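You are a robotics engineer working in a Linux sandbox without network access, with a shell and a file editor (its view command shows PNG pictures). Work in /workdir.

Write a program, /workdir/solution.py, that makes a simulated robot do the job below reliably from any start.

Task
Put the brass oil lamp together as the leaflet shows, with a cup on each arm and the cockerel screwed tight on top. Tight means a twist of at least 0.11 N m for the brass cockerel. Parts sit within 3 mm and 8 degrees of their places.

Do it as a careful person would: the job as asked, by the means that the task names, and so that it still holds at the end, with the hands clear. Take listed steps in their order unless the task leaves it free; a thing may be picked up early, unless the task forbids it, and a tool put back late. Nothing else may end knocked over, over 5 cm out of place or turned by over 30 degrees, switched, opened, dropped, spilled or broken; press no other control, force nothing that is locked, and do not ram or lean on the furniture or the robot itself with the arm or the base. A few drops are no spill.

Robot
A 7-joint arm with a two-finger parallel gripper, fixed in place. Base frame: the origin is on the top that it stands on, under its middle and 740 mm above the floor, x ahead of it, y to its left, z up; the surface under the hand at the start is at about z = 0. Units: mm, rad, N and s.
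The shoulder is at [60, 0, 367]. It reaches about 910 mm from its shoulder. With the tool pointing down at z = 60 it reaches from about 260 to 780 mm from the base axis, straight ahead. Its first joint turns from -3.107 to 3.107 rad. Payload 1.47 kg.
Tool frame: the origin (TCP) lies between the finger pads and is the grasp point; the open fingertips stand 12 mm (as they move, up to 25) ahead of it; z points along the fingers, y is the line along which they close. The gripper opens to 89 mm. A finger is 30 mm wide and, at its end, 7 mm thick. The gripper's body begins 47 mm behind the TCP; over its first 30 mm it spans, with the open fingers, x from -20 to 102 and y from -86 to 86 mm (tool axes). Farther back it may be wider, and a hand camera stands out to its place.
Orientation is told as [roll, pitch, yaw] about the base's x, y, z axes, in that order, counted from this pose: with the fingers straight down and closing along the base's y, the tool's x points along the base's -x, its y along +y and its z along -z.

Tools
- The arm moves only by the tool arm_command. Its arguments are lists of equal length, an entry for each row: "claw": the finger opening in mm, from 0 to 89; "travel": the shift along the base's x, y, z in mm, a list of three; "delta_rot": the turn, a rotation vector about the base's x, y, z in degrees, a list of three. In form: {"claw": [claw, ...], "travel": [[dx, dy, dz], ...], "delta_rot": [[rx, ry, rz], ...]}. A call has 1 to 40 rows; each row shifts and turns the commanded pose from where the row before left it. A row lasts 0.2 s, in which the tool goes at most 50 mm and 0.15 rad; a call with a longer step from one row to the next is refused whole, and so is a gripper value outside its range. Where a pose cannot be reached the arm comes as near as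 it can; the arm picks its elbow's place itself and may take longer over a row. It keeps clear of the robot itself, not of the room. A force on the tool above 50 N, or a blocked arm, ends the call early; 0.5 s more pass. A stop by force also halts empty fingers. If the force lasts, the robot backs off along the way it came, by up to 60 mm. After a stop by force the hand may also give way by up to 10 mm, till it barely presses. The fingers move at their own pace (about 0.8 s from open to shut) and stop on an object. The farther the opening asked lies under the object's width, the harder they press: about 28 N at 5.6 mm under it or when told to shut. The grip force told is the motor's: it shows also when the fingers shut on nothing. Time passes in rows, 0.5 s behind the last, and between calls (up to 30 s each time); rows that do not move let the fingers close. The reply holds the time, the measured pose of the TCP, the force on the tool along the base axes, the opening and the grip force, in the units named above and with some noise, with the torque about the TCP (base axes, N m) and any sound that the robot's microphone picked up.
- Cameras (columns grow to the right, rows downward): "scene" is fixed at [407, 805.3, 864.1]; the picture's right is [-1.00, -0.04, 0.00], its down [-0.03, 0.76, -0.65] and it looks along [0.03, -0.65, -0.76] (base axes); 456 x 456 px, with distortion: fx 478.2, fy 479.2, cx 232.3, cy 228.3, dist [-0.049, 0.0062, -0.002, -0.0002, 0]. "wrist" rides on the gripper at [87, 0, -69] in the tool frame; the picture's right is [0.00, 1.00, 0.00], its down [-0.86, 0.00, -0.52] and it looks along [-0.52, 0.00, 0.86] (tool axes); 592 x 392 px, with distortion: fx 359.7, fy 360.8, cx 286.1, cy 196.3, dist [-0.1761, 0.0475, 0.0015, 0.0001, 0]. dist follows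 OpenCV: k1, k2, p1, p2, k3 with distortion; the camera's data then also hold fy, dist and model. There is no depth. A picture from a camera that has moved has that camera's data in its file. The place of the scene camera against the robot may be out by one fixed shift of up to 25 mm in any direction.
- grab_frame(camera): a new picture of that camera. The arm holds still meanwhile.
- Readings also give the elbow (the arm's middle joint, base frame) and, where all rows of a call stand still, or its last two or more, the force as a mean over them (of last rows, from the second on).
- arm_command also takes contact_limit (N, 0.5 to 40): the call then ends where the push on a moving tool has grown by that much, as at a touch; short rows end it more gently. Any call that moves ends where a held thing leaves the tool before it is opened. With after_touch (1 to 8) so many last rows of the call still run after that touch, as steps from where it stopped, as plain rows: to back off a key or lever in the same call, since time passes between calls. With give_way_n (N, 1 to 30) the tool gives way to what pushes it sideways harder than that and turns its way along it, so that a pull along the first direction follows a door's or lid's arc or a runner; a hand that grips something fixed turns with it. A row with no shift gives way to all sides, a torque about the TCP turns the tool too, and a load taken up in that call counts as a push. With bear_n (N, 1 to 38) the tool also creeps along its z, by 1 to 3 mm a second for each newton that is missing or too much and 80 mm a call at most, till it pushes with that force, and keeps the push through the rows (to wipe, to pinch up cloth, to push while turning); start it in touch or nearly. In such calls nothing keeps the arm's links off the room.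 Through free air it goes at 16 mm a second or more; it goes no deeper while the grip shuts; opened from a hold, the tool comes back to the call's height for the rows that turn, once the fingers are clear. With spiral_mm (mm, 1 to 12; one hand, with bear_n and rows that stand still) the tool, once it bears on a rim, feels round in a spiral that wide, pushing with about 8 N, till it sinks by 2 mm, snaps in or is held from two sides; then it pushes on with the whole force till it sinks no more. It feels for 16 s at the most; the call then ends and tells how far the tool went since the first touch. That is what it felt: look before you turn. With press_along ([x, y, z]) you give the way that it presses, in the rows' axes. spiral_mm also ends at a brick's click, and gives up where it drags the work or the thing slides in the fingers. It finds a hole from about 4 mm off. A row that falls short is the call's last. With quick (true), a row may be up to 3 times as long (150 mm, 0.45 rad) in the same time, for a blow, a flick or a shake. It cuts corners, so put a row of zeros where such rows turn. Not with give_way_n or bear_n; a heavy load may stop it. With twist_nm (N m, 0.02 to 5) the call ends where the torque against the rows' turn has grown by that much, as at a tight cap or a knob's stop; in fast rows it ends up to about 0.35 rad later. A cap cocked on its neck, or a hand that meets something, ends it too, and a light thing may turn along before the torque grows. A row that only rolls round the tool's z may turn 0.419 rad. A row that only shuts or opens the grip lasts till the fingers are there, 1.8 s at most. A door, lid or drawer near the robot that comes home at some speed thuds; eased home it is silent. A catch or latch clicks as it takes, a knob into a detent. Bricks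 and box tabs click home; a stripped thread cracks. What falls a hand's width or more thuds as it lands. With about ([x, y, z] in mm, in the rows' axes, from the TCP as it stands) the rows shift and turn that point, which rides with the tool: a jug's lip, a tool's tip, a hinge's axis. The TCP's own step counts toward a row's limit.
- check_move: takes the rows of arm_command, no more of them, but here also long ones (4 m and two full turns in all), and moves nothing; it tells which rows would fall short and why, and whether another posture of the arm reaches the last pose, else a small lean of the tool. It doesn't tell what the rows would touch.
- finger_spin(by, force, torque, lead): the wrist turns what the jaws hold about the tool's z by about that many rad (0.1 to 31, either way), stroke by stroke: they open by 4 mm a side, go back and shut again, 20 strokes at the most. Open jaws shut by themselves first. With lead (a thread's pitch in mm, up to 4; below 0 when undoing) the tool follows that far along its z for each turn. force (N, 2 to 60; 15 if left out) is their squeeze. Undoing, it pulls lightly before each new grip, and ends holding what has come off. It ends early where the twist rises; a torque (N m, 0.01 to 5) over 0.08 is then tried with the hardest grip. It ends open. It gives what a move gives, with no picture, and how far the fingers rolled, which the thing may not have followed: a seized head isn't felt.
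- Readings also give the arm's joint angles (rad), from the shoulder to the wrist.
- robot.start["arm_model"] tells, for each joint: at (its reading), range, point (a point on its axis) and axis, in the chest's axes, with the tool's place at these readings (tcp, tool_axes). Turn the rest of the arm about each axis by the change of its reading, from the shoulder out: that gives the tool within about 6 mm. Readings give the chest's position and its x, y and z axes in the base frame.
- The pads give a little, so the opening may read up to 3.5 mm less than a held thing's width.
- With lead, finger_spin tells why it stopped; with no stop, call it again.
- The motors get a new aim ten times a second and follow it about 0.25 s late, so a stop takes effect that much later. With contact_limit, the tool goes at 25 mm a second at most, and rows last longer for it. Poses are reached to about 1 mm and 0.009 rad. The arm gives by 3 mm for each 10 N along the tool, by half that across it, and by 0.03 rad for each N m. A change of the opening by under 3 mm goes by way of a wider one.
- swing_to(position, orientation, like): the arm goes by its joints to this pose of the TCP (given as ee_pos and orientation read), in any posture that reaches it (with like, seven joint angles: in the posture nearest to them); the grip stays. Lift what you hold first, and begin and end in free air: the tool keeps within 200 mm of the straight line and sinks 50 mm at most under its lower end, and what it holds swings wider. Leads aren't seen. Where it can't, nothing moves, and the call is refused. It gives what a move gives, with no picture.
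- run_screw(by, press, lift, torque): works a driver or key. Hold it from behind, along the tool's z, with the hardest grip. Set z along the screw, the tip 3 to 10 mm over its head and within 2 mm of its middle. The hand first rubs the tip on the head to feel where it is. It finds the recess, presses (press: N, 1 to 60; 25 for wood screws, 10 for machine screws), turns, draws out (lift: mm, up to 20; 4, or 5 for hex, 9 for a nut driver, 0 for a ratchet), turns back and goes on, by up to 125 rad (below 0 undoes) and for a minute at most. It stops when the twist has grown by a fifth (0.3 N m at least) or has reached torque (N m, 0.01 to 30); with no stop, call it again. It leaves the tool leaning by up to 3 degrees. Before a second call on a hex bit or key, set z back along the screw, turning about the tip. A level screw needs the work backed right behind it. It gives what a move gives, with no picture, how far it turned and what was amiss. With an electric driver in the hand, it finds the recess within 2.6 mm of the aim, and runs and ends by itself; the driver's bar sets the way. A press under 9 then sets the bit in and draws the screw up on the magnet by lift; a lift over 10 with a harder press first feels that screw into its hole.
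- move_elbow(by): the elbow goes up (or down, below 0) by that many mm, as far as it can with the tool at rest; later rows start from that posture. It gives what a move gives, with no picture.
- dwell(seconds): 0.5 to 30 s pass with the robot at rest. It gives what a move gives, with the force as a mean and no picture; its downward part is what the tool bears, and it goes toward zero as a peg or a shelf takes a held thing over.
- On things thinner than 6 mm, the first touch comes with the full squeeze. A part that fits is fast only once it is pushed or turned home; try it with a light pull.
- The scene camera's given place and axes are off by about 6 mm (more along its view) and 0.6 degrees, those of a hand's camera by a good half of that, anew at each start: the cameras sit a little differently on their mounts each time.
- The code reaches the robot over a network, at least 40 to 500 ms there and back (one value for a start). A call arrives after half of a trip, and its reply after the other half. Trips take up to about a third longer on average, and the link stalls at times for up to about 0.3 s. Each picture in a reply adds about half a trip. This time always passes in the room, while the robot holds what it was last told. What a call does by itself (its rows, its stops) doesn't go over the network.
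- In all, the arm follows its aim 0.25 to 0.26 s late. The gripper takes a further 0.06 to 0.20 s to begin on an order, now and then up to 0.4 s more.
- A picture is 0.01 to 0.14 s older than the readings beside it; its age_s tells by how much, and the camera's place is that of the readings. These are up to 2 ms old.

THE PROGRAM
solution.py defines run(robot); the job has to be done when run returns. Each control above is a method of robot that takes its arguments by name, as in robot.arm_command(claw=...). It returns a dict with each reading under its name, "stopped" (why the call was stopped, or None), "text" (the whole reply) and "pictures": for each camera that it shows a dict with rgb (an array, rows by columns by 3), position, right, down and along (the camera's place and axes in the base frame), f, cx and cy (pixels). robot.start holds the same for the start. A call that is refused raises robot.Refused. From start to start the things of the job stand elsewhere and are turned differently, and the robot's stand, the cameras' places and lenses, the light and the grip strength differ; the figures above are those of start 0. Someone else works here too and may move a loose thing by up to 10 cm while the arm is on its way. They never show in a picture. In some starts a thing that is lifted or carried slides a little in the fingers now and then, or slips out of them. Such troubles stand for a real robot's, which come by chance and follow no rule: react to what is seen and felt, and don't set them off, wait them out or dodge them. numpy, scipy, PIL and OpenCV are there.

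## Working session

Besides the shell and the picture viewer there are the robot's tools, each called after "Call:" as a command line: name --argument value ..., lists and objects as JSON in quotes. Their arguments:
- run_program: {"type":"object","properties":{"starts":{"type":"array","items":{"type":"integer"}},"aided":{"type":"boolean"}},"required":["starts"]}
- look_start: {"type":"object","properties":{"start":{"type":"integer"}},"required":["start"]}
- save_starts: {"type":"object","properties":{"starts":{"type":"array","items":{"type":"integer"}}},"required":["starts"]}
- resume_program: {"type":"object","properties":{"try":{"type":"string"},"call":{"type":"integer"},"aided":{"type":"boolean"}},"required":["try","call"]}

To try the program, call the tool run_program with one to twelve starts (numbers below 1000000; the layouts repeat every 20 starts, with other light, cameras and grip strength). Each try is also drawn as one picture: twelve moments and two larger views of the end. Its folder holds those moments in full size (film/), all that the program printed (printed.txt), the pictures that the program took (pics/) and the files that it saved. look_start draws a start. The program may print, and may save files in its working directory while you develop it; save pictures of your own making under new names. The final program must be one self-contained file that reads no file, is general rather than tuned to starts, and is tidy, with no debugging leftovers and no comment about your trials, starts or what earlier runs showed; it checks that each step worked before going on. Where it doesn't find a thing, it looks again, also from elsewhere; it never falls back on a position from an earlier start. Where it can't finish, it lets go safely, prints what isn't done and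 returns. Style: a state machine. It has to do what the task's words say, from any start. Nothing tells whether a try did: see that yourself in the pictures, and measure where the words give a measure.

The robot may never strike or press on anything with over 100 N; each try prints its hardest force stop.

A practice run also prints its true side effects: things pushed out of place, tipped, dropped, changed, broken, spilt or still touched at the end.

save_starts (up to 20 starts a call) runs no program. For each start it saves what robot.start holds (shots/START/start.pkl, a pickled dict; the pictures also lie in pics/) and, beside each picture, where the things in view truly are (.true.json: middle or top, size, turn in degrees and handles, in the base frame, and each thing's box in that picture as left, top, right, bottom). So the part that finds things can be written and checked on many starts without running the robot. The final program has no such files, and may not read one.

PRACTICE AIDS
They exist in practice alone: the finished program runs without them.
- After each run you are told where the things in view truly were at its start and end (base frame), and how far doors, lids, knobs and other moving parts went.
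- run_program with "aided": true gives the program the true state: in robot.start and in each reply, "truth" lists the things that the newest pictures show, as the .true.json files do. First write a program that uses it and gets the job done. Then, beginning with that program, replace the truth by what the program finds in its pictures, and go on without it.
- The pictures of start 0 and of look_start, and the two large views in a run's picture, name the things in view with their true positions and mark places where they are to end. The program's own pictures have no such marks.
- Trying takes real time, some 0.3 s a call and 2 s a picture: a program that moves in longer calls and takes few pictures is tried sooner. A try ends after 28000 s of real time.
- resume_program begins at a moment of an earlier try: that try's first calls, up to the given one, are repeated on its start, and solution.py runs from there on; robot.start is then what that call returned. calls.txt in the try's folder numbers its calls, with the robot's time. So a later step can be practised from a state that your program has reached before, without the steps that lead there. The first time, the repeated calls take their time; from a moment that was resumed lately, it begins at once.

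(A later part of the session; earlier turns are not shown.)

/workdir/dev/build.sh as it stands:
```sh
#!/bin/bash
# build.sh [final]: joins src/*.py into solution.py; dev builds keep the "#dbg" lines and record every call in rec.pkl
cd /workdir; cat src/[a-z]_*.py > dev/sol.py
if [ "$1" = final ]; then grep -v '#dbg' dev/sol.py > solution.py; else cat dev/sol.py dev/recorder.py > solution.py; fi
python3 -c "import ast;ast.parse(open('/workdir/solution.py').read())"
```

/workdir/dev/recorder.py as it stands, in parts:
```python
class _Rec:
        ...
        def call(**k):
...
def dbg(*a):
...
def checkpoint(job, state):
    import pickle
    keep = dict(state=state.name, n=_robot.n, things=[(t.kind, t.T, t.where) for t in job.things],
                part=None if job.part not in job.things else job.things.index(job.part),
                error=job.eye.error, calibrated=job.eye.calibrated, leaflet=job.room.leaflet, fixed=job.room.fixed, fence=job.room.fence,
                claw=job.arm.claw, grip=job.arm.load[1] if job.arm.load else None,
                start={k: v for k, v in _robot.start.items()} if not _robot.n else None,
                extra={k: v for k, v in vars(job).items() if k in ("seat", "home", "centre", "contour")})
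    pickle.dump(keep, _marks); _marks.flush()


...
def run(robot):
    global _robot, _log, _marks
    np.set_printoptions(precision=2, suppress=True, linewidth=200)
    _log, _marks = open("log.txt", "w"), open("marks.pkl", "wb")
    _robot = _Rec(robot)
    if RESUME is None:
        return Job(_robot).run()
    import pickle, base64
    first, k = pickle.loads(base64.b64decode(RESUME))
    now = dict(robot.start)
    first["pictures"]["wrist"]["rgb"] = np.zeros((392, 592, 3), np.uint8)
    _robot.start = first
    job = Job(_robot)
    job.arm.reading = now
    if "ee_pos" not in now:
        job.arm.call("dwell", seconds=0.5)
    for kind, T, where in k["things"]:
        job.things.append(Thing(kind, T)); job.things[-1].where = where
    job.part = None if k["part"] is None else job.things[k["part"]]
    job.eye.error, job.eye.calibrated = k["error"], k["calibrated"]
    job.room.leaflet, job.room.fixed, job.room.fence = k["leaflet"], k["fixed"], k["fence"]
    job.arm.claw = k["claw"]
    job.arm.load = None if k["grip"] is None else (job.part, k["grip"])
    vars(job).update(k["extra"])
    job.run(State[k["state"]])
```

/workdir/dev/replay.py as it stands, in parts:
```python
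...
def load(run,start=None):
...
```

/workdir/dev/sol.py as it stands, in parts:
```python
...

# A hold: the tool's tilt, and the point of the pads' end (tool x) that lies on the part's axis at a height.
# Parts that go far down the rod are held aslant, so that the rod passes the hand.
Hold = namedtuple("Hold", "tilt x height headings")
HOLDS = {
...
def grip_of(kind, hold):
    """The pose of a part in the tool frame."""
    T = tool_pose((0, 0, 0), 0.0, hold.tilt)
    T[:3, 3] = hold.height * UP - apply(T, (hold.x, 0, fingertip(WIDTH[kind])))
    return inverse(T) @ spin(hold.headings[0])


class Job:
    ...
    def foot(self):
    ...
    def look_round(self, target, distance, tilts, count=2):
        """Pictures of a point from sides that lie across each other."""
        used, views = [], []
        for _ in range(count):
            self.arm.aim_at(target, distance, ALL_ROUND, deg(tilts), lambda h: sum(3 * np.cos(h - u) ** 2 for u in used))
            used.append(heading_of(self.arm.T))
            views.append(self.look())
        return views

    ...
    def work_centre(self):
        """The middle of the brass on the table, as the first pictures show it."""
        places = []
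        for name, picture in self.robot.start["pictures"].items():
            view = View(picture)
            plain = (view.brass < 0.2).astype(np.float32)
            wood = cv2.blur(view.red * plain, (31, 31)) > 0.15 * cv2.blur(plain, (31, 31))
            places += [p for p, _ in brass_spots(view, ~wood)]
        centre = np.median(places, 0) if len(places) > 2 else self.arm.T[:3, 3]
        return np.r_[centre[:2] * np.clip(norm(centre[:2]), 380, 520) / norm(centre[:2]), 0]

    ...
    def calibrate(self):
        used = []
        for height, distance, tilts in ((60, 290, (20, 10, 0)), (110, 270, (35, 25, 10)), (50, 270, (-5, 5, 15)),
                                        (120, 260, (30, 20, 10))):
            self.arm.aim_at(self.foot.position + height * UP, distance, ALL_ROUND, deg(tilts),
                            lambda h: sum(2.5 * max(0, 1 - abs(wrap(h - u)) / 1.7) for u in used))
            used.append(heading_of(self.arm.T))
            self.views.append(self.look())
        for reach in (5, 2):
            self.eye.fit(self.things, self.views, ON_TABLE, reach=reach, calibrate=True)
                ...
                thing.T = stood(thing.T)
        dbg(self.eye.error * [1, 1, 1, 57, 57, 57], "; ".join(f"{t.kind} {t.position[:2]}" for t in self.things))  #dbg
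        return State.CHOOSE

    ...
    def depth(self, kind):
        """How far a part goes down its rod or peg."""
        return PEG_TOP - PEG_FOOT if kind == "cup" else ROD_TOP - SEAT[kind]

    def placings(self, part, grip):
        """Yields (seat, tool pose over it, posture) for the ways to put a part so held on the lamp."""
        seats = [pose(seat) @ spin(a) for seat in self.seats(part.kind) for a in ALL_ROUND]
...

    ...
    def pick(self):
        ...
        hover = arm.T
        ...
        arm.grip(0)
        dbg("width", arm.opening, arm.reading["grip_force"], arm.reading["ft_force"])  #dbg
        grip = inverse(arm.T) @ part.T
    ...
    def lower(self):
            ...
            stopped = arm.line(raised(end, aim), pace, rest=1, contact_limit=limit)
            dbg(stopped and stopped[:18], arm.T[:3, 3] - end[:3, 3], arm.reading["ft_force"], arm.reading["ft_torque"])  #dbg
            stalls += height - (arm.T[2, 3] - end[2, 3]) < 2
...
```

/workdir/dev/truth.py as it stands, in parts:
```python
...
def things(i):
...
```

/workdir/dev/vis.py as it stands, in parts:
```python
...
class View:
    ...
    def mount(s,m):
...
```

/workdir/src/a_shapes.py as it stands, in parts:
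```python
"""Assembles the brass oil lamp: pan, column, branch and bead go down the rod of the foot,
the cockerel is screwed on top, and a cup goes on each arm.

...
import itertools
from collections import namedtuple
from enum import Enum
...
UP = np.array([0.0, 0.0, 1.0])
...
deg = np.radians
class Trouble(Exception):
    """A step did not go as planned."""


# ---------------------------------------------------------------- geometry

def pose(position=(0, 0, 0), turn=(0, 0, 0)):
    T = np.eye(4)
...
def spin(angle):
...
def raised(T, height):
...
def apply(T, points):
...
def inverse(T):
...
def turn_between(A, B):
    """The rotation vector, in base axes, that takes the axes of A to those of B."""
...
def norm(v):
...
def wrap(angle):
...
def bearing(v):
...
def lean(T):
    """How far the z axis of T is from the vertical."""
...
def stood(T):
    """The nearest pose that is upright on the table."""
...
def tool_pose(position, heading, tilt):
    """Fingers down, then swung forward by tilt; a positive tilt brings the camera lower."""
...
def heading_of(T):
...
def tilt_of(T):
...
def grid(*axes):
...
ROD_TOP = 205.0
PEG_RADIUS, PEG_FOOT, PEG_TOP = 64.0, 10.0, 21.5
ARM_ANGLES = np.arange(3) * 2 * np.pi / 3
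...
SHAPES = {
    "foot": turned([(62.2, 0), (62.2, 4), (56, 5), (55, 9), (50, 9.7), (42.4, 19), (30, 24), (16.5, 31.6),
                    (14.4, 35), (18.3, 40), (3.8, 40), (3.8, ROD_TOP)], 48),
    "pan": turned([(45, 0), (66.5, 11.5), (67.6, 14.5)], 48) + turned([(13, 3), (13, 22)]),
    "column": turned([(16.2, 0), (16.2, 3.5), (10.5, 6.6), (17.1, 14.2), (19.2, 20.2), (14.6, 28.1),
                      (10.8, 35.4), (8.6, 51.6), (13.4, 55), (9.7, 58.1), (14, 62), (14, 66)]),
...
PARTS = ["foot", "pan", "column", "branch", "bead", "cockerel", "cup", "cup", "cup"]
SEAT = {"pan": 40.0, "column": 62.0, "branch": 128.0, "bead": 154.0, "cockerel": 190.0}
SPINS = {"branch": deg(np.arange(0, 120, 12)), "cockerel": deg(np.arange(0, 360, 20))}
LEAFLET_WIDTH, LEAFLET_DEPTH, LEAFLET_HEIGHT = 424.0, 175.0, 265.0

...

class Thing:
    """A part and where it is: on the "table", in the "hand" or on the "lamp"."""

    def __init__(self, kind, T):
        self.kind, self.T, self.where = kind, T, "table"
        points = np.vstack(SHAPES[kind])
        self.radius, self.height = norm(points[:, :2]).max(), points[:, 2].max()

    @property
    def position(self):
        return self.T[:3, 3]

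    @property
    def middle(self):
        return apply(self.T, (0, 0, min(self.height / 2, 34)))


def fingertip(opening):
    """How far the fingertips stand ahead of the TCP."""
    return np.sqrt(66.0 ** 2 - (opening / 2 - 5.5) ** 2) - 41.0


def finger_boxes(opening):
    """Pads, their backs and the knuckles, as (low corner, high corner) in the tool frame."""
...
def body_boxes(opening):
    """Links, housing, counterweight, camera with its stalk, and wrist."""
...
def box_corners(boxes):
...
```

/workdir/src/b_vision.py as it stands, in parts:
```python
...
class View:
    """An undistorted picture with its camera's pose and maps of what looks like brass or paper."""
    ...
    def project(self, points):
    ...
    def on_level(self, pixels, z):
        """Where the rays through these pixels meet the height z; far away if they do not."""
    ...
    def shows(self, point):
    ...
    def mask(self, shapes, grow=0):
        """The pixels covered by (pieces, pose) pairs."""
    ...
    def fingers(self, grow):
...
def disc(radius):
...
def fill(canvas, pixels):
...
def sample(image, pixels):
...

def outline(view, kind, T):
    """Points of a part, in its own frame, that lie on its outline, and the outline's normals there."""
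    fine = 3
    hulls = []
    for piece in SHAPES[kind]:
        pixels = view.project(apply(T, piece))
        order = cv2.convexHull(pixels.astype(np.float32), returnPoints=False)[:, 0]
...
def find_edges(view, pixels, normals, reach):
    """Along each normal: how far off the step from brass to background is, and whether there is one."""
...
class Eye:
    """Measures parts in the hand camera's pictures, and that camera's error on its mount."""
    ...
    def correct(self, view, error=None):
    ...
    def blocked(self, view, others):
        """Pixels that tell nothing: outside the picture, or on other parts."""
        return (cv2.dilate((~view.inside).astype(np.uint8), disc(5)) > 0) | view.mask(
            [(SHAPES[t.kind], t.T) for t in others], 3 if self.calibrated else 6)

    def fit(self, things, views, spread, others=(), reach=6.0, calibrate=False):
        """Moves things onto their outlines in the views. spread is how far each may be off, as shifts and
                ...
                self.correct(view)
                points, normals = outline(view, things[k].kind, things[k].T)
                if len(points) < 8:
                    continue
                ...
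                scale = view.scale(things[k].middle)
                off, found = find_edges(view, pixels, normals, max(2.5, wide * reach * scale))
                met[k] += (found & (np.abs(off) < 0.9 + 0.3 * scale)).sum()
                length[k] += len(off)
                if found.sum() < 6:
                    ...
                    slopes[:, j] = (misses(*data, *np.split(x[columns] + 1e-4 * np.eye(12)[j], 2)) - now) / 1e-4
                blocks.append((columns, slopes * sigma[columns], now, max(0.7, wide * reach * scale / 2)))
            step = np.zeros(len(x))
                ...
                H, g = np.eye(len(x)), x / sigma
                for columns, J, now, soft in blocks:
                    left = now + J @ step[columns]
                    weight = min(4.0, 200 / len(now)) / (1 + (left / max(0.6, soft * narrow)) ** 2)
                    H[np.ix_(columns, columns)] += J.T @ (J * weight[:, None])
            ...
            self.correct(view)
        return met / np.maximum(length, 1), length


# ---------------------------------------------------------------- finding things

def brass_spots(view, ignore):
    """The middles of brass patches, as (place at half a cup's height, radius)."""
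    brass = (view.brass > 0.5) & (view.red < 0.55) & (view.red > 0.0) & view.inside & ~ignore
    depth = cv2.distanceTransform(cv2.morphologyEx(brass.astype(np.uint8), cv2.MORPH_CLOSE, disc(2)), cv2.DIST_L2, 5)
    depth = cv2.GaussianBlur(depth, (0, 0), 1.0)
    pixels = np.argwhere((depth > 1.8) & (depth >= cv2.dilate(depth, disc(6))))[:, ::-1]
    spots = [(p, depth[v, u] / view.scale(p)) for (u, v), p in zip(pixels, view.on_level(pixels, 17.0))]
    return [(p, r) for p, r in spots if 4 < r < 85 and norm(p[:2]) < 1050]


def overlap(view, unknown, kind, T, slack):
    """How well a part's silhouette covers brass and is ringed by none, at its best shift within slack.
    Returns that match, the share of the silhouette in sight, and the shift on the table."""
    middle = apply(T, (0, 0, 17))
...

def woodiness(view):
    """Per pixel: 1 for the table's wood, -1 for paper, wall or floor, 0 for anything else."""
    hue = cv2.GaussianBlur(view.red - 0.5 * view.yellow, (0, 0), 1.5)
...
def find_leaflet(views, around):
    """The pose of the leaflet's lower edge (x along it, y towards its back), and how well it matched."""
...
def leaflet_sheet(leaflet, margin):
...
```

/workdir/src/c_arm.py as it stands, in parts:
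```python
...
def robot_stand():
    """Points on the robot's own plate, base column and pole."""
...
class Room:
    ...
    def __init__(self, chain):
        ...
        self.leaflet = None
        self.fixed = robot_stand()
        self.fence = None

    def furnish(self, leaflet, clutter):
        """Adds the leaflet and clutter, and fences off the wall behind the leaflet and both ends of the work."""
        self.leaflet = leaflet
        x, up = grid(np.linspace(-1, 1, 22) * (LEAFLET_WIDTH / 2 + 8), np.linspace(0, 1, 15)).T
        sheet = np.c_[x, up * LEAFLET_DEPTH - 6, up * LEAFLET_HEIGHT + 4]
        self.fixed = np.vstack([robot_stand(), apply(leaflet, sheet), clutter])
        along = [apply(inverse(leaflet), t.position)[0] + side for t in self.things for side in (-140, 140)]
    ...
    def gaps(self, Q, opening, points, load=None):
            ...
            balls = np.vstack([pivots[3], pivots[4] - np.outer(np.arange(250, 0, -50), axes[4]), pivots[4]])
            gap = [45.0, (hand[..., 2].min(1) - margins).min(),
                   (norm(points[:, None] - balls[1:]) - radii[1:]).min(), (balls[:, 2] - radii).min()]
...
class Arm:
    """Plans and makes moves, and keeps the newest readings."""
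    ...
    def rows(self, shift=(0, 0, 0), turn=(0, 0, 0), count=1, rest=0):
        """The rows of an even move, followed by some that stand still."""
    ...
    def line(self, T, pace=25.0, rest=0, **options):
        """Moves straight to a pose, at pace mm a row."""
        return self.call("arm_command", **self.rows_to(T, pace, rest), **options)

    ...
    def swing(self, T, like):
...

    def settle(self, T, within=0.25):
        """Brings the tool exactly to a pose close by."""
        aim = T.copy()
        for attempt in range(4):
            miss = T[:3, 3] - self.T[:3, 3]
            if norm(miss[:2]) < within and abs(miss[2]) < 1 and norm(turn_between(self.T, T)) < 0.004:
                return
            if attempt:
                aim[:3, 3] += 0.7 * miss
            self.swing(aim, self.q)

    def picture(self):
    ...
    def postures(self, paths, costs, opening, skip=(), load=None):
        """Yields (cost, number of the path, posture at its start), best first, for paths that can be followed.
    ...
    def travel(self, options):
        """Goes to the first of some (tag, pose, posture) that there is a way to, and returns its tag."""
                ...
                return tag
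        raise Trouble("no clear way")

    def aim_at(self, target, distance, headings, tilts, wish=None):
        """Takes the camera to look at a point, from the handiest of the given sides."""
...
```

View /workdir/dev/v.png

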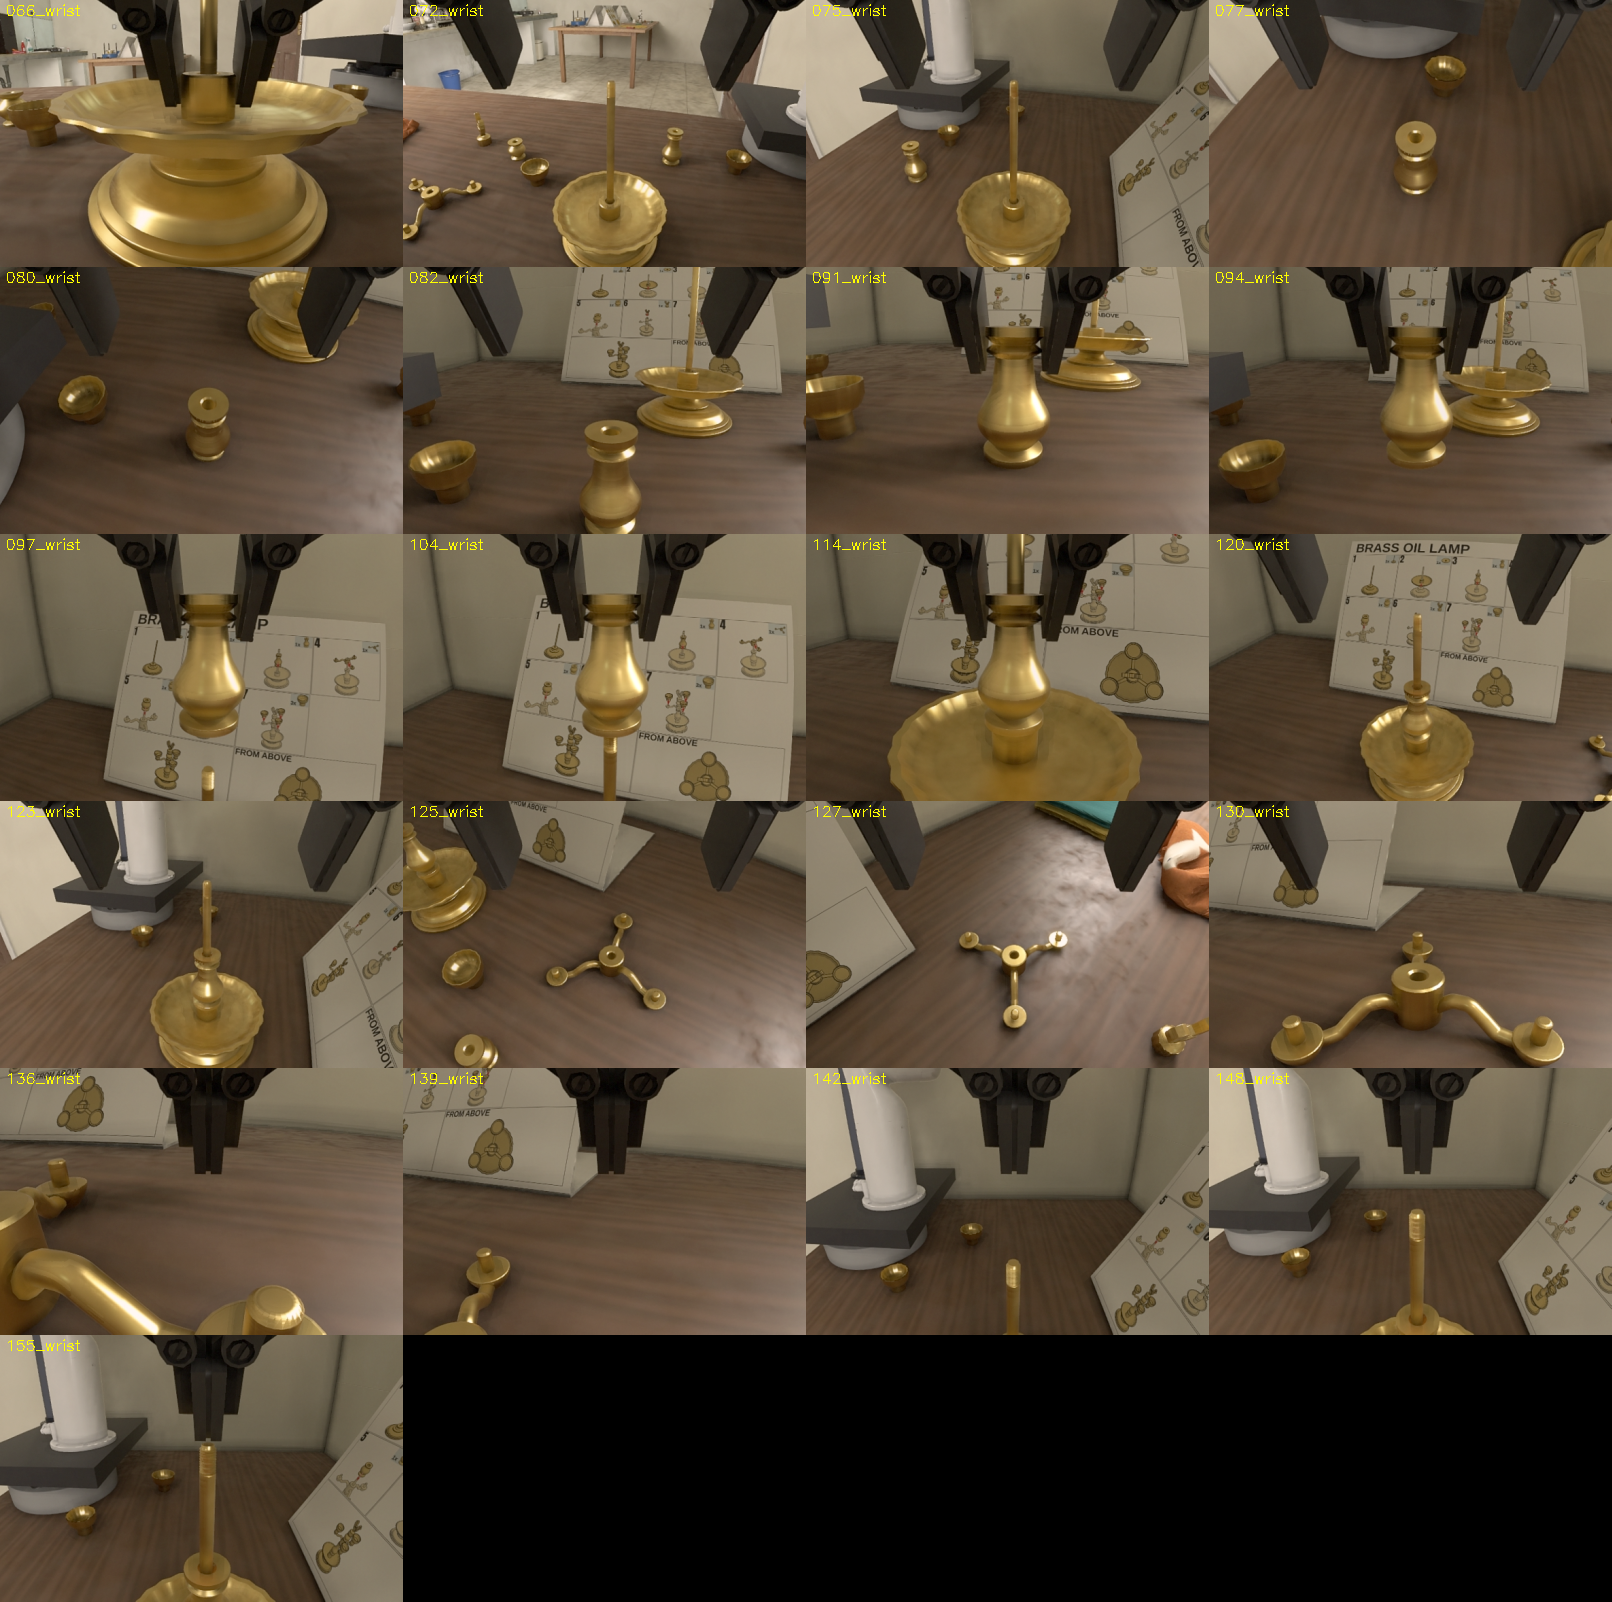

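```bash
cd /workdir && python3 - <<'EOF'
p='/workdir/src/a_shapes.py'; s=open(p).read()
a=s.index("class Thing:"); b=s.index("def fingertip(")
s=s[:a]+'''class Thing:
    """A part and where it is: on the "table", in the "hand" or on the "lamp"."""

    def __init__(self, kind, T, where="table", pieces=None):
        self.kind, self.T, self.where = kind, T, where
        self.pieces = pieces or SHAPES[kind]
        points = np.vstack(SHAPES[kind])
        self.radius, self.height = norm(points[:, :2]).max(), points[:, 2].max()
        self.contour = None

    def at(self, T):
        return Thing(self.kind, T, self.where, self.pieces)

    @property
    def position(self):
        return self.T[:3, 3]

    @property
    def middle(self):
        return apply(self.T, (0, 0, min(self.height / 2, 34)))


'''+s[b:]
s=s.replace('''LEAFLET_WIDTH,''','''WAVY = {"pan": 1.0}
LEAFLET_WIDTH,''',1)
open(p,'w').write(s)

p='/workdir/src/b_vision.py'; s=open(p).read()
s=s.replace('''def outline(view, kind, T):
    """Points of a part, in its own frame, that lie on its outline, and the outline's normals there."""
    fine = 3
    hulls = []
    for piece in SHAPES[kind]:
        pixels = view.project(apply(T, piece))''','''def outline(view, thing):
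    """Points of a part, in its own frame, that lie on its outline, and the outline's normals there."""
    fine = 3
    hulls = []
    for piece in thing.pieces:
        pixels = view.project(apply(thing.T, piece))''')
s=s.replace("[(SHAPES[t.kind], t.T) for t in others]","[(t.pieces, t.T) for t in others]")
s=s.replace('''                points, normals = outline(view, things[k].kind, things[k].T)
''','''                points, normals = things[k].contour or outline(view, things[k])
''')
s=s.replace('''                off, found = find_edges(view, pixels, normals, max(2.5, wide * reach * scale))
                met[k] += (found & (np.abs(off) < 0.9 + 0.3 * scale)).sum()
''','''                wavy = 0 if things[k].contour else WAVY.get(things[k].kind, 0) * scale
                off, found = find_edges(view, pixels, normals, max(2.5, wide * reach * scale) + wavy)
                met[k] += (found & (np.abs(off) < 0.9 + 0.3 * scale + wavy)).sum()
''')
s=s.replace('''                blocks.append((columns, slopes * sigma[columns], now, max(0.7, wide * reach * scale / 2)))''',
'''                blocks.append((columns, slopes * sigma[columns], now, max(0.7, wide * reach * scale / 2), 0.6 + wavy))''')
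s=s.replace('''for columns, J, now, soft in blocks:''','''for columns, J, now, soft, noise in blocks:''')
s=s.replace('''weight = min(4.0, 200 / len(now)) / (1 + (left / max(0.6, soft * narrow)) ** 2)''','''weight = min(1.5, 75 / len(now)) / noise ** 2 / (1 + (left / max(noise, soft * narrow)) ** 2)''')
s=s.replace('''        return met / np.maximum(length, 1), length
''','''        return met / np.maximum(length, 1), length

    def sees(self, thing, view, others, within=3.5):
        """Whether a picture shows a thing where it is thought to be."""
        trial = thing.at(thing.T)
        share, length = self.fit([trial], [view], (3, 3, 1, 0.002, 0.002, 0.03), others, reach=3)
        dbg("  sees", thing.kind, share, length, trial.position - thing.position)  #dbg
        return share[0] > 0.4 and length[0] > 20 and norm(trial.position - thing.position) < within

    def trace(self, thing, view):
        """Notes the very edges that a held part shows, so that a slide in the fingers can be measured."""
        points, normals = outline(view, thing)
        world = apply(thing.T, points)
        off, found = find_edges(view, view.project(world), normals, 2 * view.scale(thing.middle))
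        depth = (world - view.T[:3, 3]) @ view.T[:3, 2]
        world += (off * depth / view.f)[:, None] * normals @ view.T[:3, :2].T
        thing.contour = apply(inverse(thing.T), world[found]), normals[found]
''')
a=s.index("def overlap("); b=s.index("def woodiness")
s=s[:a]+'''def overlap(view, maps, thing, slack):
    """How well a part's silhouette covers brass and is ringed by none, at its best shift within slack.
    Returns that match, the share of the silhouette in sight, and the shift on the table."""
    middle = thing.middle
    scale = view.scale(middle)
    pieces = [view.project(apply(thing.T, p)) for p in thing.pieces]
    ring, slack = int(max(3, 6 * scale)), int(slack * scale) + 1
    every = np.vstack(pieces)
    low = np.floor(np.maximum(every.min(0), -30)).astype(int) - ring - 1
    size = np.ceil(np.minimum(every.max(0), view.size + 30)).astype(int) + ring + 2 - low
    body = np.zeros(size[::-1], np.uint8)
    for pixels in pieces:
        fill(body, pixels - low)
    halo = (cv2.dilate(body, disc(ring)) - body).astype(np.float32)
    body = body.astype(np.float32)
    shift = np.float32([[1, 0, slack - low[0]], [0, 1, slack - low[1]]])
    known, brass = (cv2.warpAffine(image, shift, tuple((size + 2 * slack).tolist())) for image in maps)
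    seen, hit, spill = (cv2.matchTemplate(image, stencil, cv2.TM_CCORR)
                        for image, stencil in ((known, body), (brass, body), (brass, halo)))
    match = hit / (seen + 1.5 * spill + 0.05 * body.sum())
    v, u = np.unravel_index(match.argmax(), match.shape)
    moved = view.on_level(view.project(middle) + [u - slack, v - slack], middle[2])[0] - middle
    return match[v, u], seen[v, u] / body.sum(), moved


def best_pose(sights, trials, slack):
    """Of some trial poses of a part, the one that the views bear out best, shifted into place, and its match."""
    best = (0.0, trials[0])
    for trial in trials:
        results = [(*overlap(view, maps, trial, slack), view.scale(trial.middle)) for view, maps in sights]
        results = [(match, moved, share ** 3 * scale ** 2) for match, share, moved, scale in results if share > 0.55]
        if results:
            match, moved, weight = (np.array(column) for column in zip(*results))
            score = match @ weight / weight.sum()
            if score > best[0]:
                best = (score, trial.at(pose(np.average(moved, 0, weight * (match + 1e-6) ** 2)) @ trial.T))
    return best


def guess_parts(views, unknowns, models):
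    """Where such parts may be standing, as (match, part), best first."""
    spots = sorted((s for view, unknown in zip(views, unknowns) for s in brass_spots(view, unknown)),
                   key=lambda s: -s[1])
    seeds = []
    for place, radius in spots:
        if all(norm(place - other) > max(16, size) for other, size in seeds):
            seeds.append((place, radius))
    sights = [(view, ((~unknown).astype(np.float32), view.brass * ~unknown)) for view, unknown in zip(views, unknowns)]
    guesses = []
    for place, radius in seeds[:50]:
        near = sorted((s for s in sights if s[0].shows(place) and sample(s[1][0], [s[0].project(place)])[0]),
                      key=lambda s: -s[0].scale(place))[:4]
        if not near or np.mean([sample(cv2.blur(maps[1], (9, 9)), [view.project(place)]) for view, maps in near]) < 0.3:
            continue
        for model in models:
            if (radius > 30) == (model.kind in ("foot", "pan")):
                trials = [model.at(pose(place * [1, 1, 0]) @ spin(a)) for a in SPINS.get(model.kind, [0.0])]
                score, trial = best_pose(near[:2], trials, 14 + radius / 4)
                if score > 0.35:
                    guesses.append(best_pose(near, [trial], 8))
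    return sorted((g for g in guesses if g[0] > 0.45), key=lambda g: -g[0])


def find_clutter(views, unknowns, around):
    """Points over whatever lies on the table in a colour that is neither wood nor brass."""
    cells = grid(np.arange(-800, 801, 15), np.arange(-800, 801, 15), [20]) + around * [1, 1, 0]
    wood = np.median([view.red[~unknown][::20].mean() for view, unknown in zip(views, unknowns)])
    odd, seen = np.zeros(len(cells)), np.zeros(len(cells))
    for view, unknown in zip(views, unknowns):
        pixels = view.project(cells)
        known = sample(~unknown, pixels)
        odd += known * ((sample(view.red, pixels) > wood + 0.3) | (sample(view.red, pixels) < -0.15))
        seen += known
    return cells[odd > 0.5 * seen + 0.2] + 30 * UP


'''+s[b:]
s=s.replace('''def woodiness(view):
    """Per pixel: 1 for the table's wood, -1 for paper, wall or floor, 0 for anything else."""''','''def woodiness(view):
    """A hue that is higher for the table's wood than for paper, and the pixels where it can be read."""''')
open(p,'w').write(s)

p='/workdir/src/c_arm.py'; s=open(p).read()
s=s.replace('''        self.fence = None

''','''        self.fence = None
        self.floor = 0.0

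''',1)
s=s.replace("gap = [45.0, (hand[..., 2].min(1) - margins).min(),","gap = [45.0, (hand[..., 2].min(1) - margins).min() - self.floor,")
s=s.replace('''    def settle(self, T, within=0.25):
        """Brings the tool exactly to a pose close by."""
        aim = T.copy()
        for attempt in range(4):
            miss = T[:3, 3] - self.T[:3, 3]
            if norm(miss[:2]) < within and abs(miss[2]) < 1 and norm(turn_between(self.T, T)) < 0.004:
                return
            if attempt:
                aim[:3, 3] += 0.7 * miss
            self.swing(aim, self.q)
''','''    def settle(self, T, within):
        """Brings the tool exactly to a pose close by."""
        aim = T.copy()
        for attempt in range(3):
            miss = T[:3, 3] - self.T[:3, 3]
            if norm(miss[:2]) < within and abs(miss[2]) < 1.5 and norm(turn_between(self.T, T)) < 0.008:
                return
            if attempt:
                aim[:3, 3] += 0.5 * miss
            self.swing(aim, self.q)
''')
open(p,'w').write(s)
EOF
cat > src/d_job.py <<'EOF'
# ---------------------------------------------------------------- the job

# How far a part may be from where it is thought to be, as shifts and turns in its own axes.
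ON_TABLE = np.array([10.0, 10.0, 0.2, 0.002, 0.002, 0.2])
ON_LAMP = np.array([1.0, 1.0, 2.0, 0.01, 0.01, 0.1])
IN_HAND = np.array([4.0, 0.3, 4.0, 0.01, 0.15, 0.02])
ALL_ROUND = deg(np.arange(0, 360, 15))

# A hold: the tool's tilt, and the point of the pads' end (tool x) that lies on the part's axis at a height.
# Parts that go far down the rod are held aslant, so that the rod passes the hand.
Hold = namedtuple("Hold", "tilt x height headings")
HOLDS = {
    "pan": [Hold(deg(t), 10, 10, ALL_ROUND) for t in (40, 38)],
    "column": [Hold(deg(t), 8, 48, ALL_ROUND) for t in (40, 37)],
    "branch": [Hold(deg(35), 16.2, 11.3, ARM_ANGLES), Hold(deg(-35), -16.2, 11.3, ARM_ANGLES + np.pi),
               Hold(deg(35), 5.2, 17, ARM_ANGLES + np.pi), Hold(deg(-35), -5.2, 17, ARM_ANGLES)],
    "bead": [Hold(deg(t), t / 5, 7, ALL_ROUND) for t in (15, 0, 30, -15, -30, -45)],
    "cockerel": [Hold(0.0, 0, 3, deg([0, 180]))],
    "cup": [Hold(deg(t), t / 5, 20, ALL_ROUND) for t in (15, 0, 30, -15, -30, 40, -45, -55)],
}
WIDTH = {"pan": 26.0, "column": 28.0, "branch": 27.4, "bead": 33.8, "cockerel": 29.6, "cup": 46.0}
SLACK = 20.0
HOVER = 24.0

State = Enum("State", "SURVEY SEARCH CALIBRATE CHOOSE MEASURE PICK CARRY LOWER SCREW RELEASE VERIFY "
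                      "RECOVER PUT_DOWN GIVE_UP FINISH")


def grip_of(kind, hold):
    """The pose of a part in the tool frame."""
    T = tool_pose((0, 0, 0), 0.0, hold.tilt)
    T[:3, 3] = hold.height * UP - apply(T, (hold.x, 0, fingertip(WIDTH[kind])))
    return inverse(T) @ spin(hold.headings[0])


def depth_of(kind):
    """How far a part goes down its rod or peg."""
    return PEG_TOP - PEG_FOOT if kind == "cup" else ROD_TOP - SEAT[kind]


class Job:
    """The state machine: each state is the method of its name, and returns the next state."""

    def __init__(self, robot):
        self.robot = robot
        self.arm, self.eye = Arm(robot), Eye()
        self.room = self.arm.room
        self.things = self.room.things
        self.foot = None
        self.part = self.seat = self.home = None
        self.centre = self.lost_at = None
        self.views = []
        self.troubles = 0

    def run(self, state=State.SURVEY):
        while state is not State.FINISH:
            checkpoint(self, state)  #dbg
            dbg(state.name, self.part.kind if self.part else "", self.arm.reading["clock"])  #dbg
            try:
                state = getattr(self, state.name.lower())()
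            except Trouble as trouble:
                print(f"{state.name}: {trouble}")
                dbg("TROUBLE", trouble)  #dbg
                self.troubles += 1
                state = State.RECOVER if self.troubles < 3 else State.FINISH

    # ------------------------------------------------------------ looking

    def seated(self):
        return [t for t in self.things if t.where == "lamp"]

    def loose(self):
        return [t for t in self.things if t.where == "table" and t is not self.foot]

    def missing(self):
        return list((Counter(PARTS) - Counter(t.kind for t in self.things)).elements())

    def lamp(self):
        """The foot with all that is on it, as one thing."""
        on_foot = [apply(inverse(self.foot.T) @ t.T, p) for t in self.seated() for p in t.pieces]
        return Thing("foot", self.foot.T, pieces=SHAPES["foot"] + on_foot)

    def look(self):
        return self.eye.correct(self.arm.picture())

    def look_round(self, target, distance, tilts, count=2):
        """Pictures of a point from sides that lie across each other."""
        used, views = [], []
        for _ in range(count):
            self.arm.aim_at(target, distance, ALL_ROUND, deg(tilts),
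                            lambda h: sum(3 * np.cos(h - u) ** 2 + 0.5 * np.cos(h - u) for u in used) / max(len(used), 1))
            used.append(heading_of(self.arm.T))
            views.append(self.look())
        return views

    def unknown(self, view, known=()):
        """The pixels in which no new part is to be looked for."""
        return self.eye.blocked(view, known) | view.fingers(14) | view.mask([leaflet_sheet(self.room.leaflet, 5)])

    def work_centre(self):
        """The middle of the brass on the table, as the first pictures show it."""
        places = []
        for picture in self.robot.start["pictures"].values():
            view = View(picture)
            plain = (view.brass < 0.2).astype(np.float32)
            wood = cv2.blur(view.red * plain, (31, 31)) > 0.15 * cv2.blur(plain, (31, 31))
            places += [p for p, _ in brass_spots(view, ~wood)]
        centre = np.median(places, 0) if len(places) > 2 else self.arm.T[:3, 3]
        return np.r_[centre[:2] * np.clip(norm(centre[:2]), 380, 520) / norm(centre[:2]), 0]

    def identify(self, views):
        """Adds those missing parts whose outlines the views show."""
        models = [self.lamp() if kind == "foot" and self.foot else Thing(kind, np.eye(4))
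                  for kind in dict.fromkeys(self.missing())]
        for match, thing in guess_parts(views, [self.unknown(v, self.things) for v in views], models):
            if thing.kind in self.missing() and all(norm(thing.position - t.position) > 0.5 * (thing.radius + t.radius)
                                                    for t in self.things):
                share, length = self.eye.fit([thing], views, ON_TABLE, self.things, calibrate=not self.eye.calibrated and match > 0.7)
                dbg("  guess", thing.kind, thing.position, match, share, length)  #dbg
                if share[0] > 0.5 and length[0] > 60:
                    self.add(Thing(thing.kind, stood(thing.T)))
        clutter = find_clutter(views, [self.unknown(v, self.things) for v in views], self.centre)
        self.room.furnish(clutter)

    def add(self, thing):
        if thing.kind == "foot":
            for part in self.seated():
                part.T = pose(thing.position - self.foot.position) @ part.T
            self.foot = thing
        self.things.append(thing)

    def lose(self, thing):
        """Forgets a thing that is not where it was, and the loose things near it, which it may have pushed."""
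        print(f"The {thing.kind} is not where it was; looking for it.")
        self.lost_at = thing.position * [1, 1, 0]
        near = [t for t in self.loose() if norm(t.position - self.lost_at) < 120 + thing.radius]
        self.things[:] = [t for t in self.things if t is not thing and t not in near]
        self.part = self.arm.load = None
        return State.SEARCH

    def rise(self, height):
        """Takes the open hand straight up, as far as that goes, until all of it is above a height."""
        arm = self.arm
        lowest = apply(arm.T, box_corners(np.vstack([finger_boxes(89), body_boxes(89)])))[..., 2].min()
        if lowest < height:
            arm.line(raised(arm.T, height - lowest), pace=30)
        if arm.claw < 89:
            arm.grip(89)

    # ------------------------------------------------------------ states: finding the parts

    def survey(self):
        """Looks all round from high above the work, for the leaflet and the parts."""
        arm = self.arm
        self.centre = self.work_centre()
        self.rise(400)
        self.views = []
        for turn in deg(np.arange(30, 360, 60)):
            T = tool_pose(self.centre + 430 * UP, bearing(self.centre - arm.chain.shoulder) + turn, deg(-5))
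            arm.travel((None, T, q) for _, _, q in arm.postures([(T, T)], [0], arm.opening))
            self.views.append(self.look())
        self.room.leaflet, match = find_leaflet(self.views, self.centre)
        dbg("leaflet", self.room.leaflet[:2, 3], match)  #dbg
        self.identify(self.views)
        return State.SEARCH if self.missing() else State.CALIBRATE

    def search(self):
        """Looks for what is missing: where it was lost, then along the table."""
        places = [] if self.lost_at is None else [self.lost_at]
        places += [self.centre + x * self.room.leaflet[:3, 0] for x in (280, -280, 0, 520, -520)]
        self.lost_at = None
        for place in places:
            self.room.floor = 265.0 if "foot" in self.missing() else 80.0
            self.rise(self.room.floor + 25)
            try:
                views = self.look_round(place, 300 + 0.6 * self.room.floor, (-10, 5, -25, 20), 3)
            except NoWay:
                continue
            self.identify(views)
            if not self.missing():
                self.room.floor = 0.0
                return State.CHOOSE if self.eye.calibrated else State.CALIBRATE
        raise Trouble(f"not found: {', '.join(self.missing())}")

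    def calibrate(self):
        """Measures the foot from four sides, and with it the camera's error on its mount."""
        used = []
        for height, distance, tilts in ((60, 290, (20, 10, 0)), (110, 270, (35, 25, 10)), (50, 270, (-5, 5, 15)),
                                        (120, 260, (30, 20, 10))):
            self.arm.aim_at(self.foot.position + height * UP, distance, ALL_ROUND, deg(tilts),
                            lambda h: sum(2.5 * max(0, 1 - abs(wrap(h - u)) / 1.7) for u in used))
            used.append(heading_of(self.arm.T))
            self.views.append(self.look())
        for reach in (5, 2):
            self.eye.fit(self.things, self.views, ON_TABLE, reach=reach, calibrate=True)
            self.eye.calibrated = True
            for thing in self.things:
                thing.T = stood(thing.T)
        dbg(self.eye.error * [1, 1, 1, 57, 57, 57], "; ".join(f"{t.kind} {t.position[:2]}" for t in self.things))  #dbg
        if not self.eye.sees(self.foot, self.views[-1], self.loose()):
            self.eye.calibrated, self.views = False, []
            return self.lose(self.foot)
        return State.CHOOSE

    # ------------------------------------------------------------ states: one part after the other

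    def choose(self):
        """Takes the leaflet's next step."""
        waiting = sorted(self.loose(), key=lambda t: PARTS.index(t.kind))
        self.part = waiting[0] if waiting else None
        return State.MEASURE if waiting else State.FINISH

    def measure(self):
        part = self.part
        self.views = self.look_round(part.middle, 170 + 1.5 * part.radius, (5, -10, 20, -25))
        share, _ = self.eye.fit([part], self.views, ON_TABLE, self.things)
        dbg(share, part.position)  #dbg
        part.T = stood(part.T)
        return State.PICK if share[0] > 0.55 else self.lose(part)

    def seats(self, kind):
        """The free places on the lamp for a part of this kind."""
        if kind != "cup":
            return [self.foot.position + SEAT[kind] * UP]
        branch = next(t for t in self.things if t.kind == "branch")
        pegs = [apply(branch.T @ spin(a), (PEG_RADIUS, 0, PEG_FOOT)) for a in ARM_ANGLES]
        return [p for p in pegs if all(norm(t.position - p) > 25 for t in self.seated())]

    def placings(self, part, grip):
        """Yields (seat, tool pose over it, posture) for the ways to put a part so held on the lamp."""
        seats = [pose(seat) @ spin(a) for seat in self.seats(part.kind) for a in ALL_ROUND]
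        paths = [(raised(end, depth_of(part.kind) + HOVER), end) for S in seats for end in [S @ inverse(grip)]]
        skip = [t for t in self.things if t is part or t.kind == "branch" and part.kind == "cup"]
        for _, k, q in self.arm.postures(paths, np.zeros(len(paths)), WIDTH[part.kind] + SLACK, skip, (part, grip)):
            if part.kind != "cockerel" or -2.5 < q[6] < -0.7:
                yield seats[k], paths[k][0], q

    def pickings(self, part):
        """Yields ((grip, tool pose at the part), tool pose over it, posture) for the ways to take a part."""
        for hold in HOLDS[part.kind]:
            grip = grip_of(part.kind, hold)
            if next(self.placings(part, grip), None):
                ends = [part.T @ spin(a - hold.headings[0]) @ inverse(grip) for a in hold.headings]
                paths = [(raised(end, part.height + 35 - hold.height), end) for end in ends]
                found = self.arm.postures(paths, np.zeros(len(paths)), WIDTH[part.kind] + SLACK, [part])
                for _, k, q in itertools.islice(found, 3):
                    yield (grip, ends[k]), paths[k][0], q

    def pick(self):
        arm, part = self.arm, self.part
        grip, end = arm.travel(self.pickings(part))
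        hover = arm.T
        part.T = end @ grip
        others = [t for t in self.things if t is not part]
        self.views.append(self.look())
        if not self.eye.sees(part, self.views[-1], others):
            return self.lose(part)
        self.eye.fit([part], self.views, ON_TABLE, others, reach=2)
        dbg(part.position, "tilt", np.degrees(tilt_of(end)), "heading", np.degrees(heading_of(end)))  #dbg
        part.T = stood(part.T)
        end = part.T @ inverse(grip)
        arm.grip(WIDTH[part.kind] + SLACK)
        stopped = arm.line(end, pace=5, rest=1, contact_limit=5)
        dbg(stopped, arm.T[:3, 3] - end[:3, 3])  #dbg
        if norm(arm.T[:3, 3] - end[:3, 3]) > 3 or not self.eye.sees(part, self.look(), others, within=6):
            arm.line(hover, pace=10)
            return self.lose(part)
        arm.grip(0)
        dbg("width", arm.opening, arm.reading["grip_force"], arm.reading["ft_force"])  #dbg
        if abs(arm.opening + 1 - WIDTH[part.kind]) > 3:
            arm.grip(WIDTH[part.kind] + SLACK)
            arm.line(hover, pace=10)
            return self.lose(part)
        view = self.look()
        grip = inverse(view.tool) @ part.T
        grip[1, 3] = 0.0
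        self.home, part.T, part.where, arm.load = part.T, view.tool @ grip, "hand", (part, grip)
        self.eye.trace(part, view)
        arm.line(hover, pace=12)
        return State.CARRY if self.follow_load(self.look()) else self.lose(part)

    def follow_load(self, view):
        """Measures whether the part has slid in the fingers. False if it is gone."""
        part, grip = self.arm.load
        part.T = view.tool @ grip
        if self.arm.opening < WIDTH[part.kind] - 12:
            return False
        share, length = self.eye.fit([part], [view], IN_HAND, self.things)
        slide = inverse(view.tool @ grip) @ part.T
        dbg("in hand", self.arm.opening, share, length, slide[:3, 3], Rotation.from_matrix(slide[:3, :3]).as_rotvec(degrees=True))  #dbg
        if norm(slide[:3, 3]) > 1.2 or lean(slide) > deg(1.5):
            self.arm.load = part, grip @ slide
        part.T = view.tool @ self.arm.load[1]
        return True

    def carry(self):
        self.seat = self.arm.travel(self.placings(*self.arm.load))
        dbg("over", self.seat[:3, 3], self.arm.opening, np.degrees(heading_of(self.arm.T)))  #dbg
        view = self.look()
        if not self.follow_load(view):
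            return self.lose(self.part)
        self.eye.sees(self.lamp(), view, self.loose() + [self.part])
        return State.LOWER

    def lower(self):
        arm, (part, grip) = self.arm, self.arm.load
        end, depth = self.seat @ inverse(grip), depth_of(part.kind)
        arm.line(raised(end, depth + 5), pace=5, contact_limit=5)
        arm.settle(raised(end, depth + 5), within=0.6)
        dbg("at tip", arm.T[:3, 3] - end[:3, 3], arm.reading["ft_force"])  #dbg
        stalls = 0
        while stalls < 3:
            height = arm.T[2, 3] - end[2, 3]
            if height > depth - 4:
                aim, pace, limit = depth - 7, 2, 4
            elif height > 8:
                aim, pace, limit = max(height - 40, 5), 5, 7
            else:
                aim, pace, limit = -5, 1.5, 5
            stopped = arm.line(raised(end, aim), pace, rest=1, contact_limit=limit)
            dbg(stopped and stopped[:18], arm.T[:3, 3] - end[:3, 3], arm.reading["ft_force"], arm.reading["ft_torque"])  #dbg
            stalls += height - (arm.T[2, 3] - end[2, 3]) < 1
            if stopped and (arm.T[2, 3] - end[2, 3] < 2 or part.kind == "cockerel"):
                break
        self.look()
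        if part.kind == "cockerel":
            return State.SCREW
        if arm.T[2, 3] - end[2, 3] > 4:
            return State.FINISH
        return State.RELEASE

    def screw(self):
        arm, (part, grip) = self.arm, self.arm.load
        end = self.seat @ inverse(grip)
        for stroke in range(30):
            start = arm.T
            stopped = arm.call("arm_command", **arm.rows(turn=-np.pi * UP, count=16, rest=1), bear_n=5, twist_nm=0.16)
            turned = -turn_between(start, arm.T)[2] % (2 * np.pi)
            dbg(stopped, arm.T[:3, 3] - end[:3, 3], turned, arm.reading["ft_force"], arm.reading["ft_torque"], arm.q[6], arm.reading["clock"])  #dbg
            if stopped:
                dbg(arm.reading["text"])  #dbg
                break
            arm.grip(66)
            back = raised(end, arm.T[2, 3] - end[2, 3])
            self.look()
            arm.swing(back, arm.q - np.pi * np.eye(7)[6])
            arm.settle(back, within=0.5)
            arm.grip(0)
            dbg("regrip", arm.opening, arm.T[:3, 3] - end[:3, 3], arm.reading["ft_force"], arm.reading["ft_torque"])  #dbg
        arm.call("dwell", seconds=1)
        dbg(arm.reading["ft_force"], arm.reading["ft_torque"])  #dbg
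        self.seat = arm.T @ grip
        return State.RELEASE

    def release(self):
        arm, (part, grip) = self.arm, self.arm.load
        part.T, part.where, part.contour, arm.load = self.seat, "lamp", None, None
        arm.grip(WIDTH[part.kind] + SLACK)
        arm.line(raised(arm.T, max(depth_of(part.kind), part.height) + 30), pace=10)
        arm.grip(89)
        return State.VERIFY

    def verify(self):
        self.views = self.look_round(self.foot.position + 120 * UP, 260, (30, 20, 10))
        before = self.foot.position.copy()
        result = self.eye.fit([self.foot], self.views, ON_TABLE, self.things, reach=4)
        dbg("foot", result, self.foot.position, self.foot.position - before)  #dbg
        self.foot.T = stood(self.foot.T)
        for thing in self.seated():
            thing.T = pose(self.foot.position - before) @ thing.T
        for thing in self.seated():
            if thing is self.part or thing.kind == "branch":
                was = thing.T
                result = self.eye.fit([thing], self.views, ON_LAMP, self.things, reach=4)
                dbg(thing.kind, result, thing.position - self.foot.position, np.degrees(turn_between(was, thing.T)))  #dbg
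        return State.CHOOSE

    def recover(self):
        return State.FINISH


def run(robot):
    Job(robot).run()
EOF
python3 - <<'EOF'
p='/workdir/src/a_shapes.py'; s=open(p).read()
s=s.replace("import namedtuple","import Counter, namedtuple")
s=s.replace('''planned."""
''','''planned."""


class NoWay(Trouble):
    """The arm has no clear way to where it should go."""
''',1)
open(p,'w').write(s)
p='/workdir/src/c_arm.py'; s=open(p).read()
s=s.replace('raise Trouble("no clear way")','raise NoWay("no clear way")')
s=s.replace('''    def furnish(self, leaflet, clutter):''','''    def furnish(self, clutter):''')
s=s.replace('''        self.leaflet = leaflet
        x, up''','''        leaflet = self.leaflet
        self.clutter = np.unique(np.vstack([self.clutter, clutter]).round(), axis=0)
        x, up''')
s=s.replace("apply(leaflet, sheet), clutter])","apply(leaflet, sheet), self.clutter])")
s=s.replace('''        self.fixed = robot_stand()
''','''        self.clutter = np.zeros((0, 3))
        self.fixed = robot_stand()
''',1)
open(p,'w').write(s)
p='/workdir/dev/recorder.py'; s=open(p).read()
s=s.replace('("seat", "home", "centre", "contour")','("seat", "home", "centre", "lost_at")')
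s=s.replace("things=[(t.kind, t.T, t.where) for","things=[(t.kind, t.T, t.where, t.contour) for")
s=s.replace('''for kind, T, where in k["things"]:
        job.things.append(Thing(kind, T)); job.things[-1].where = where''','''for kind, T, where, contour in k["things"]:
        job.things.append(Thing(kind, T, where)); job.things[-1].contour = contour
        if kind == "foot":
            job.foot = job.things[-1]''')
open(p,'w').write(s)
EOF
dev/build.sh; cd dev; cat > t2.py <<'EOF'
import sys,time,cProfile,pstats,sol,numpy as np
from replay import *
np.set_printoptions(precision=2,suppress=True,linewidth=170)
sol.dbg=print; sol.checkpoint=lambda *a:None
for st in (0,18,3):
    L=load(5,st); R=type('R',(),{'start':L[0][2]}); j=sol.Job(R); V=[]
    for i,(n,k,r) in enumerate(L):
        if n=='grab_frame':
            j.arm.reading=L[i-1][2]; R.grab_frame=lambda camera:r; V.append(j.look())
    t=time.time(); j.centre=j.work_centre(); j.room.leaflet,m=sol.find_leaflet(V[:6],j.centre); t1=time.time()
    j.identify(V[:6]); print(j.missing(),t1-t,time.time()-t1,len(j.room.clutter),j.room.clutter.min(0),j.room.clutter.max(0),j.eye.error)
EOF
python3 t2.py
```

```text
  guess pan [523.79 229.16   0.03] 0.8857690186388443 [0.97] [941.]
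  guess foot [400.14  88.07  -0.03] 0.8805032096954811 [0.98] [1525.]
  guess cup [525.97  15.32   0.02] 0.820341348203551 [0.88] [419.]
  guess cup [351.91 331.03  -0.02] 0.8183764495070539 [0.78] [332.]
  guess cup [693.51 345.11   0.02] 0.8035445268311971 [0.76] [280.]
  guess column [599.89 125.37  -0.01] 0.7912345455596568 [0.9] [546.]
  guess cockerel [282.08 174.47  -0.01] 0.7572726912420167 [0.82] [348.]
  guess bead [   6.02 -368.13    0.01] 0.6441530585289001 [0.38] [60.]
  guess bead [-322.76  104.97   -0.  ] 0.639776647090912 [0.42] [40.]
  guess bead [-140.76 -286.48    0.01] 0.628768801689148 [0.25] [57.]
  guess bead [ -73.84 -386.2     0.01] 0.6128291487693787 [0.17] [63.]
  guess bead [ 285.29 -235.55   -0.05] 0.5890889018266338 [0.84] [180.]
  guess branch [239.45 -74.8   -0.  ] 0.5682464445928009 [0.82] [944.]
[] 6.448182106018066 15.330299854278564 152 [-155. -597.   50.] [ 190. -207.   50.] [ 2.06 -0.85 -1.96  0.    0.    0.  ]
  guess pan [ 332.73 -246.19    0.  ] 0.9043056525340145 [0.99] [980.]
  guess foot [ 589.55 -186.87   -0.02] 0.8631837364981294 [0.9] [1095.]
  guess column [ 219.36 -386.77   -0.01] 0.8484994470930924 [0.96] [430.]
  guess cup [ 844.32 -276.02    0.01] 0.8321444988250732 [0.89] [158.]
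  guess cup [ 724.18 -309.37    0.01] 0.823555389808256 [0.86] [201.]
  guess bead [432.04 -80.47  -0.  ] 0.7567267134921137 [0.82] [318.]
  guess cup [ 731.18 -189.98   -0.01] 0.7333890541979473 [0.91] [95.]
  guess cockerel [309.64 -19.3    0.01] 0.7080825594488301 [0.89] [336.]
  guess branch [-523.08  138.07    0.01] 0.6009376645088196 [0.26] [88.]
  guess branch [ 137.29 -281.03   -0.21] 0.5313083888563084 [0.83] [1522.]
[] 4.682818651199341 22.081535816192627 214 [-315. -612.   50.] [ -45. -147.   50.] [-3.87 -3.83 -2.91 -0.01 -0.   -0.  ]
  guess foot [ 300.33 -335.79    0.01] 0.8770268820431038 [0.77] [1701.]
  guess pan [ 298.   -148.23    0.04] 0.8428587251663286 [0.98] [928.]
  guess column [ 109.69 -266.72   -0.04] 0.8148417861458311 [0.82] [430.]
  guess cockerel [ 150.   -661.15   -0.01] 0.8022141501996088 [0.92] [275.]
  guess bead [ 176.17 -553.83    0.02] 0.8013838256087825 [0.82] [309.]
  guess cup [ 114.48 -148.23    0.01] 0.7977954954560351 [0.77] [341.]
  guess cup [ 230.05 -486.16   -0.06] 0.7906249860274949 [0.73] [326.]
  guess cup [215.79  -3.95   0.05] 0.7220446955256239 [0.64] [252.]
  guess branch [ 332.39 -610.     -0.24] 0.576844055626574 [0.78] [920.]
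[] 4.639051675796509 13.259797811508179 145 [  140. -1094.    50.] [ 515. -839.   50.] [ 5.71 -1.35  7.2  -0.01 -0.01 -0.01]
```

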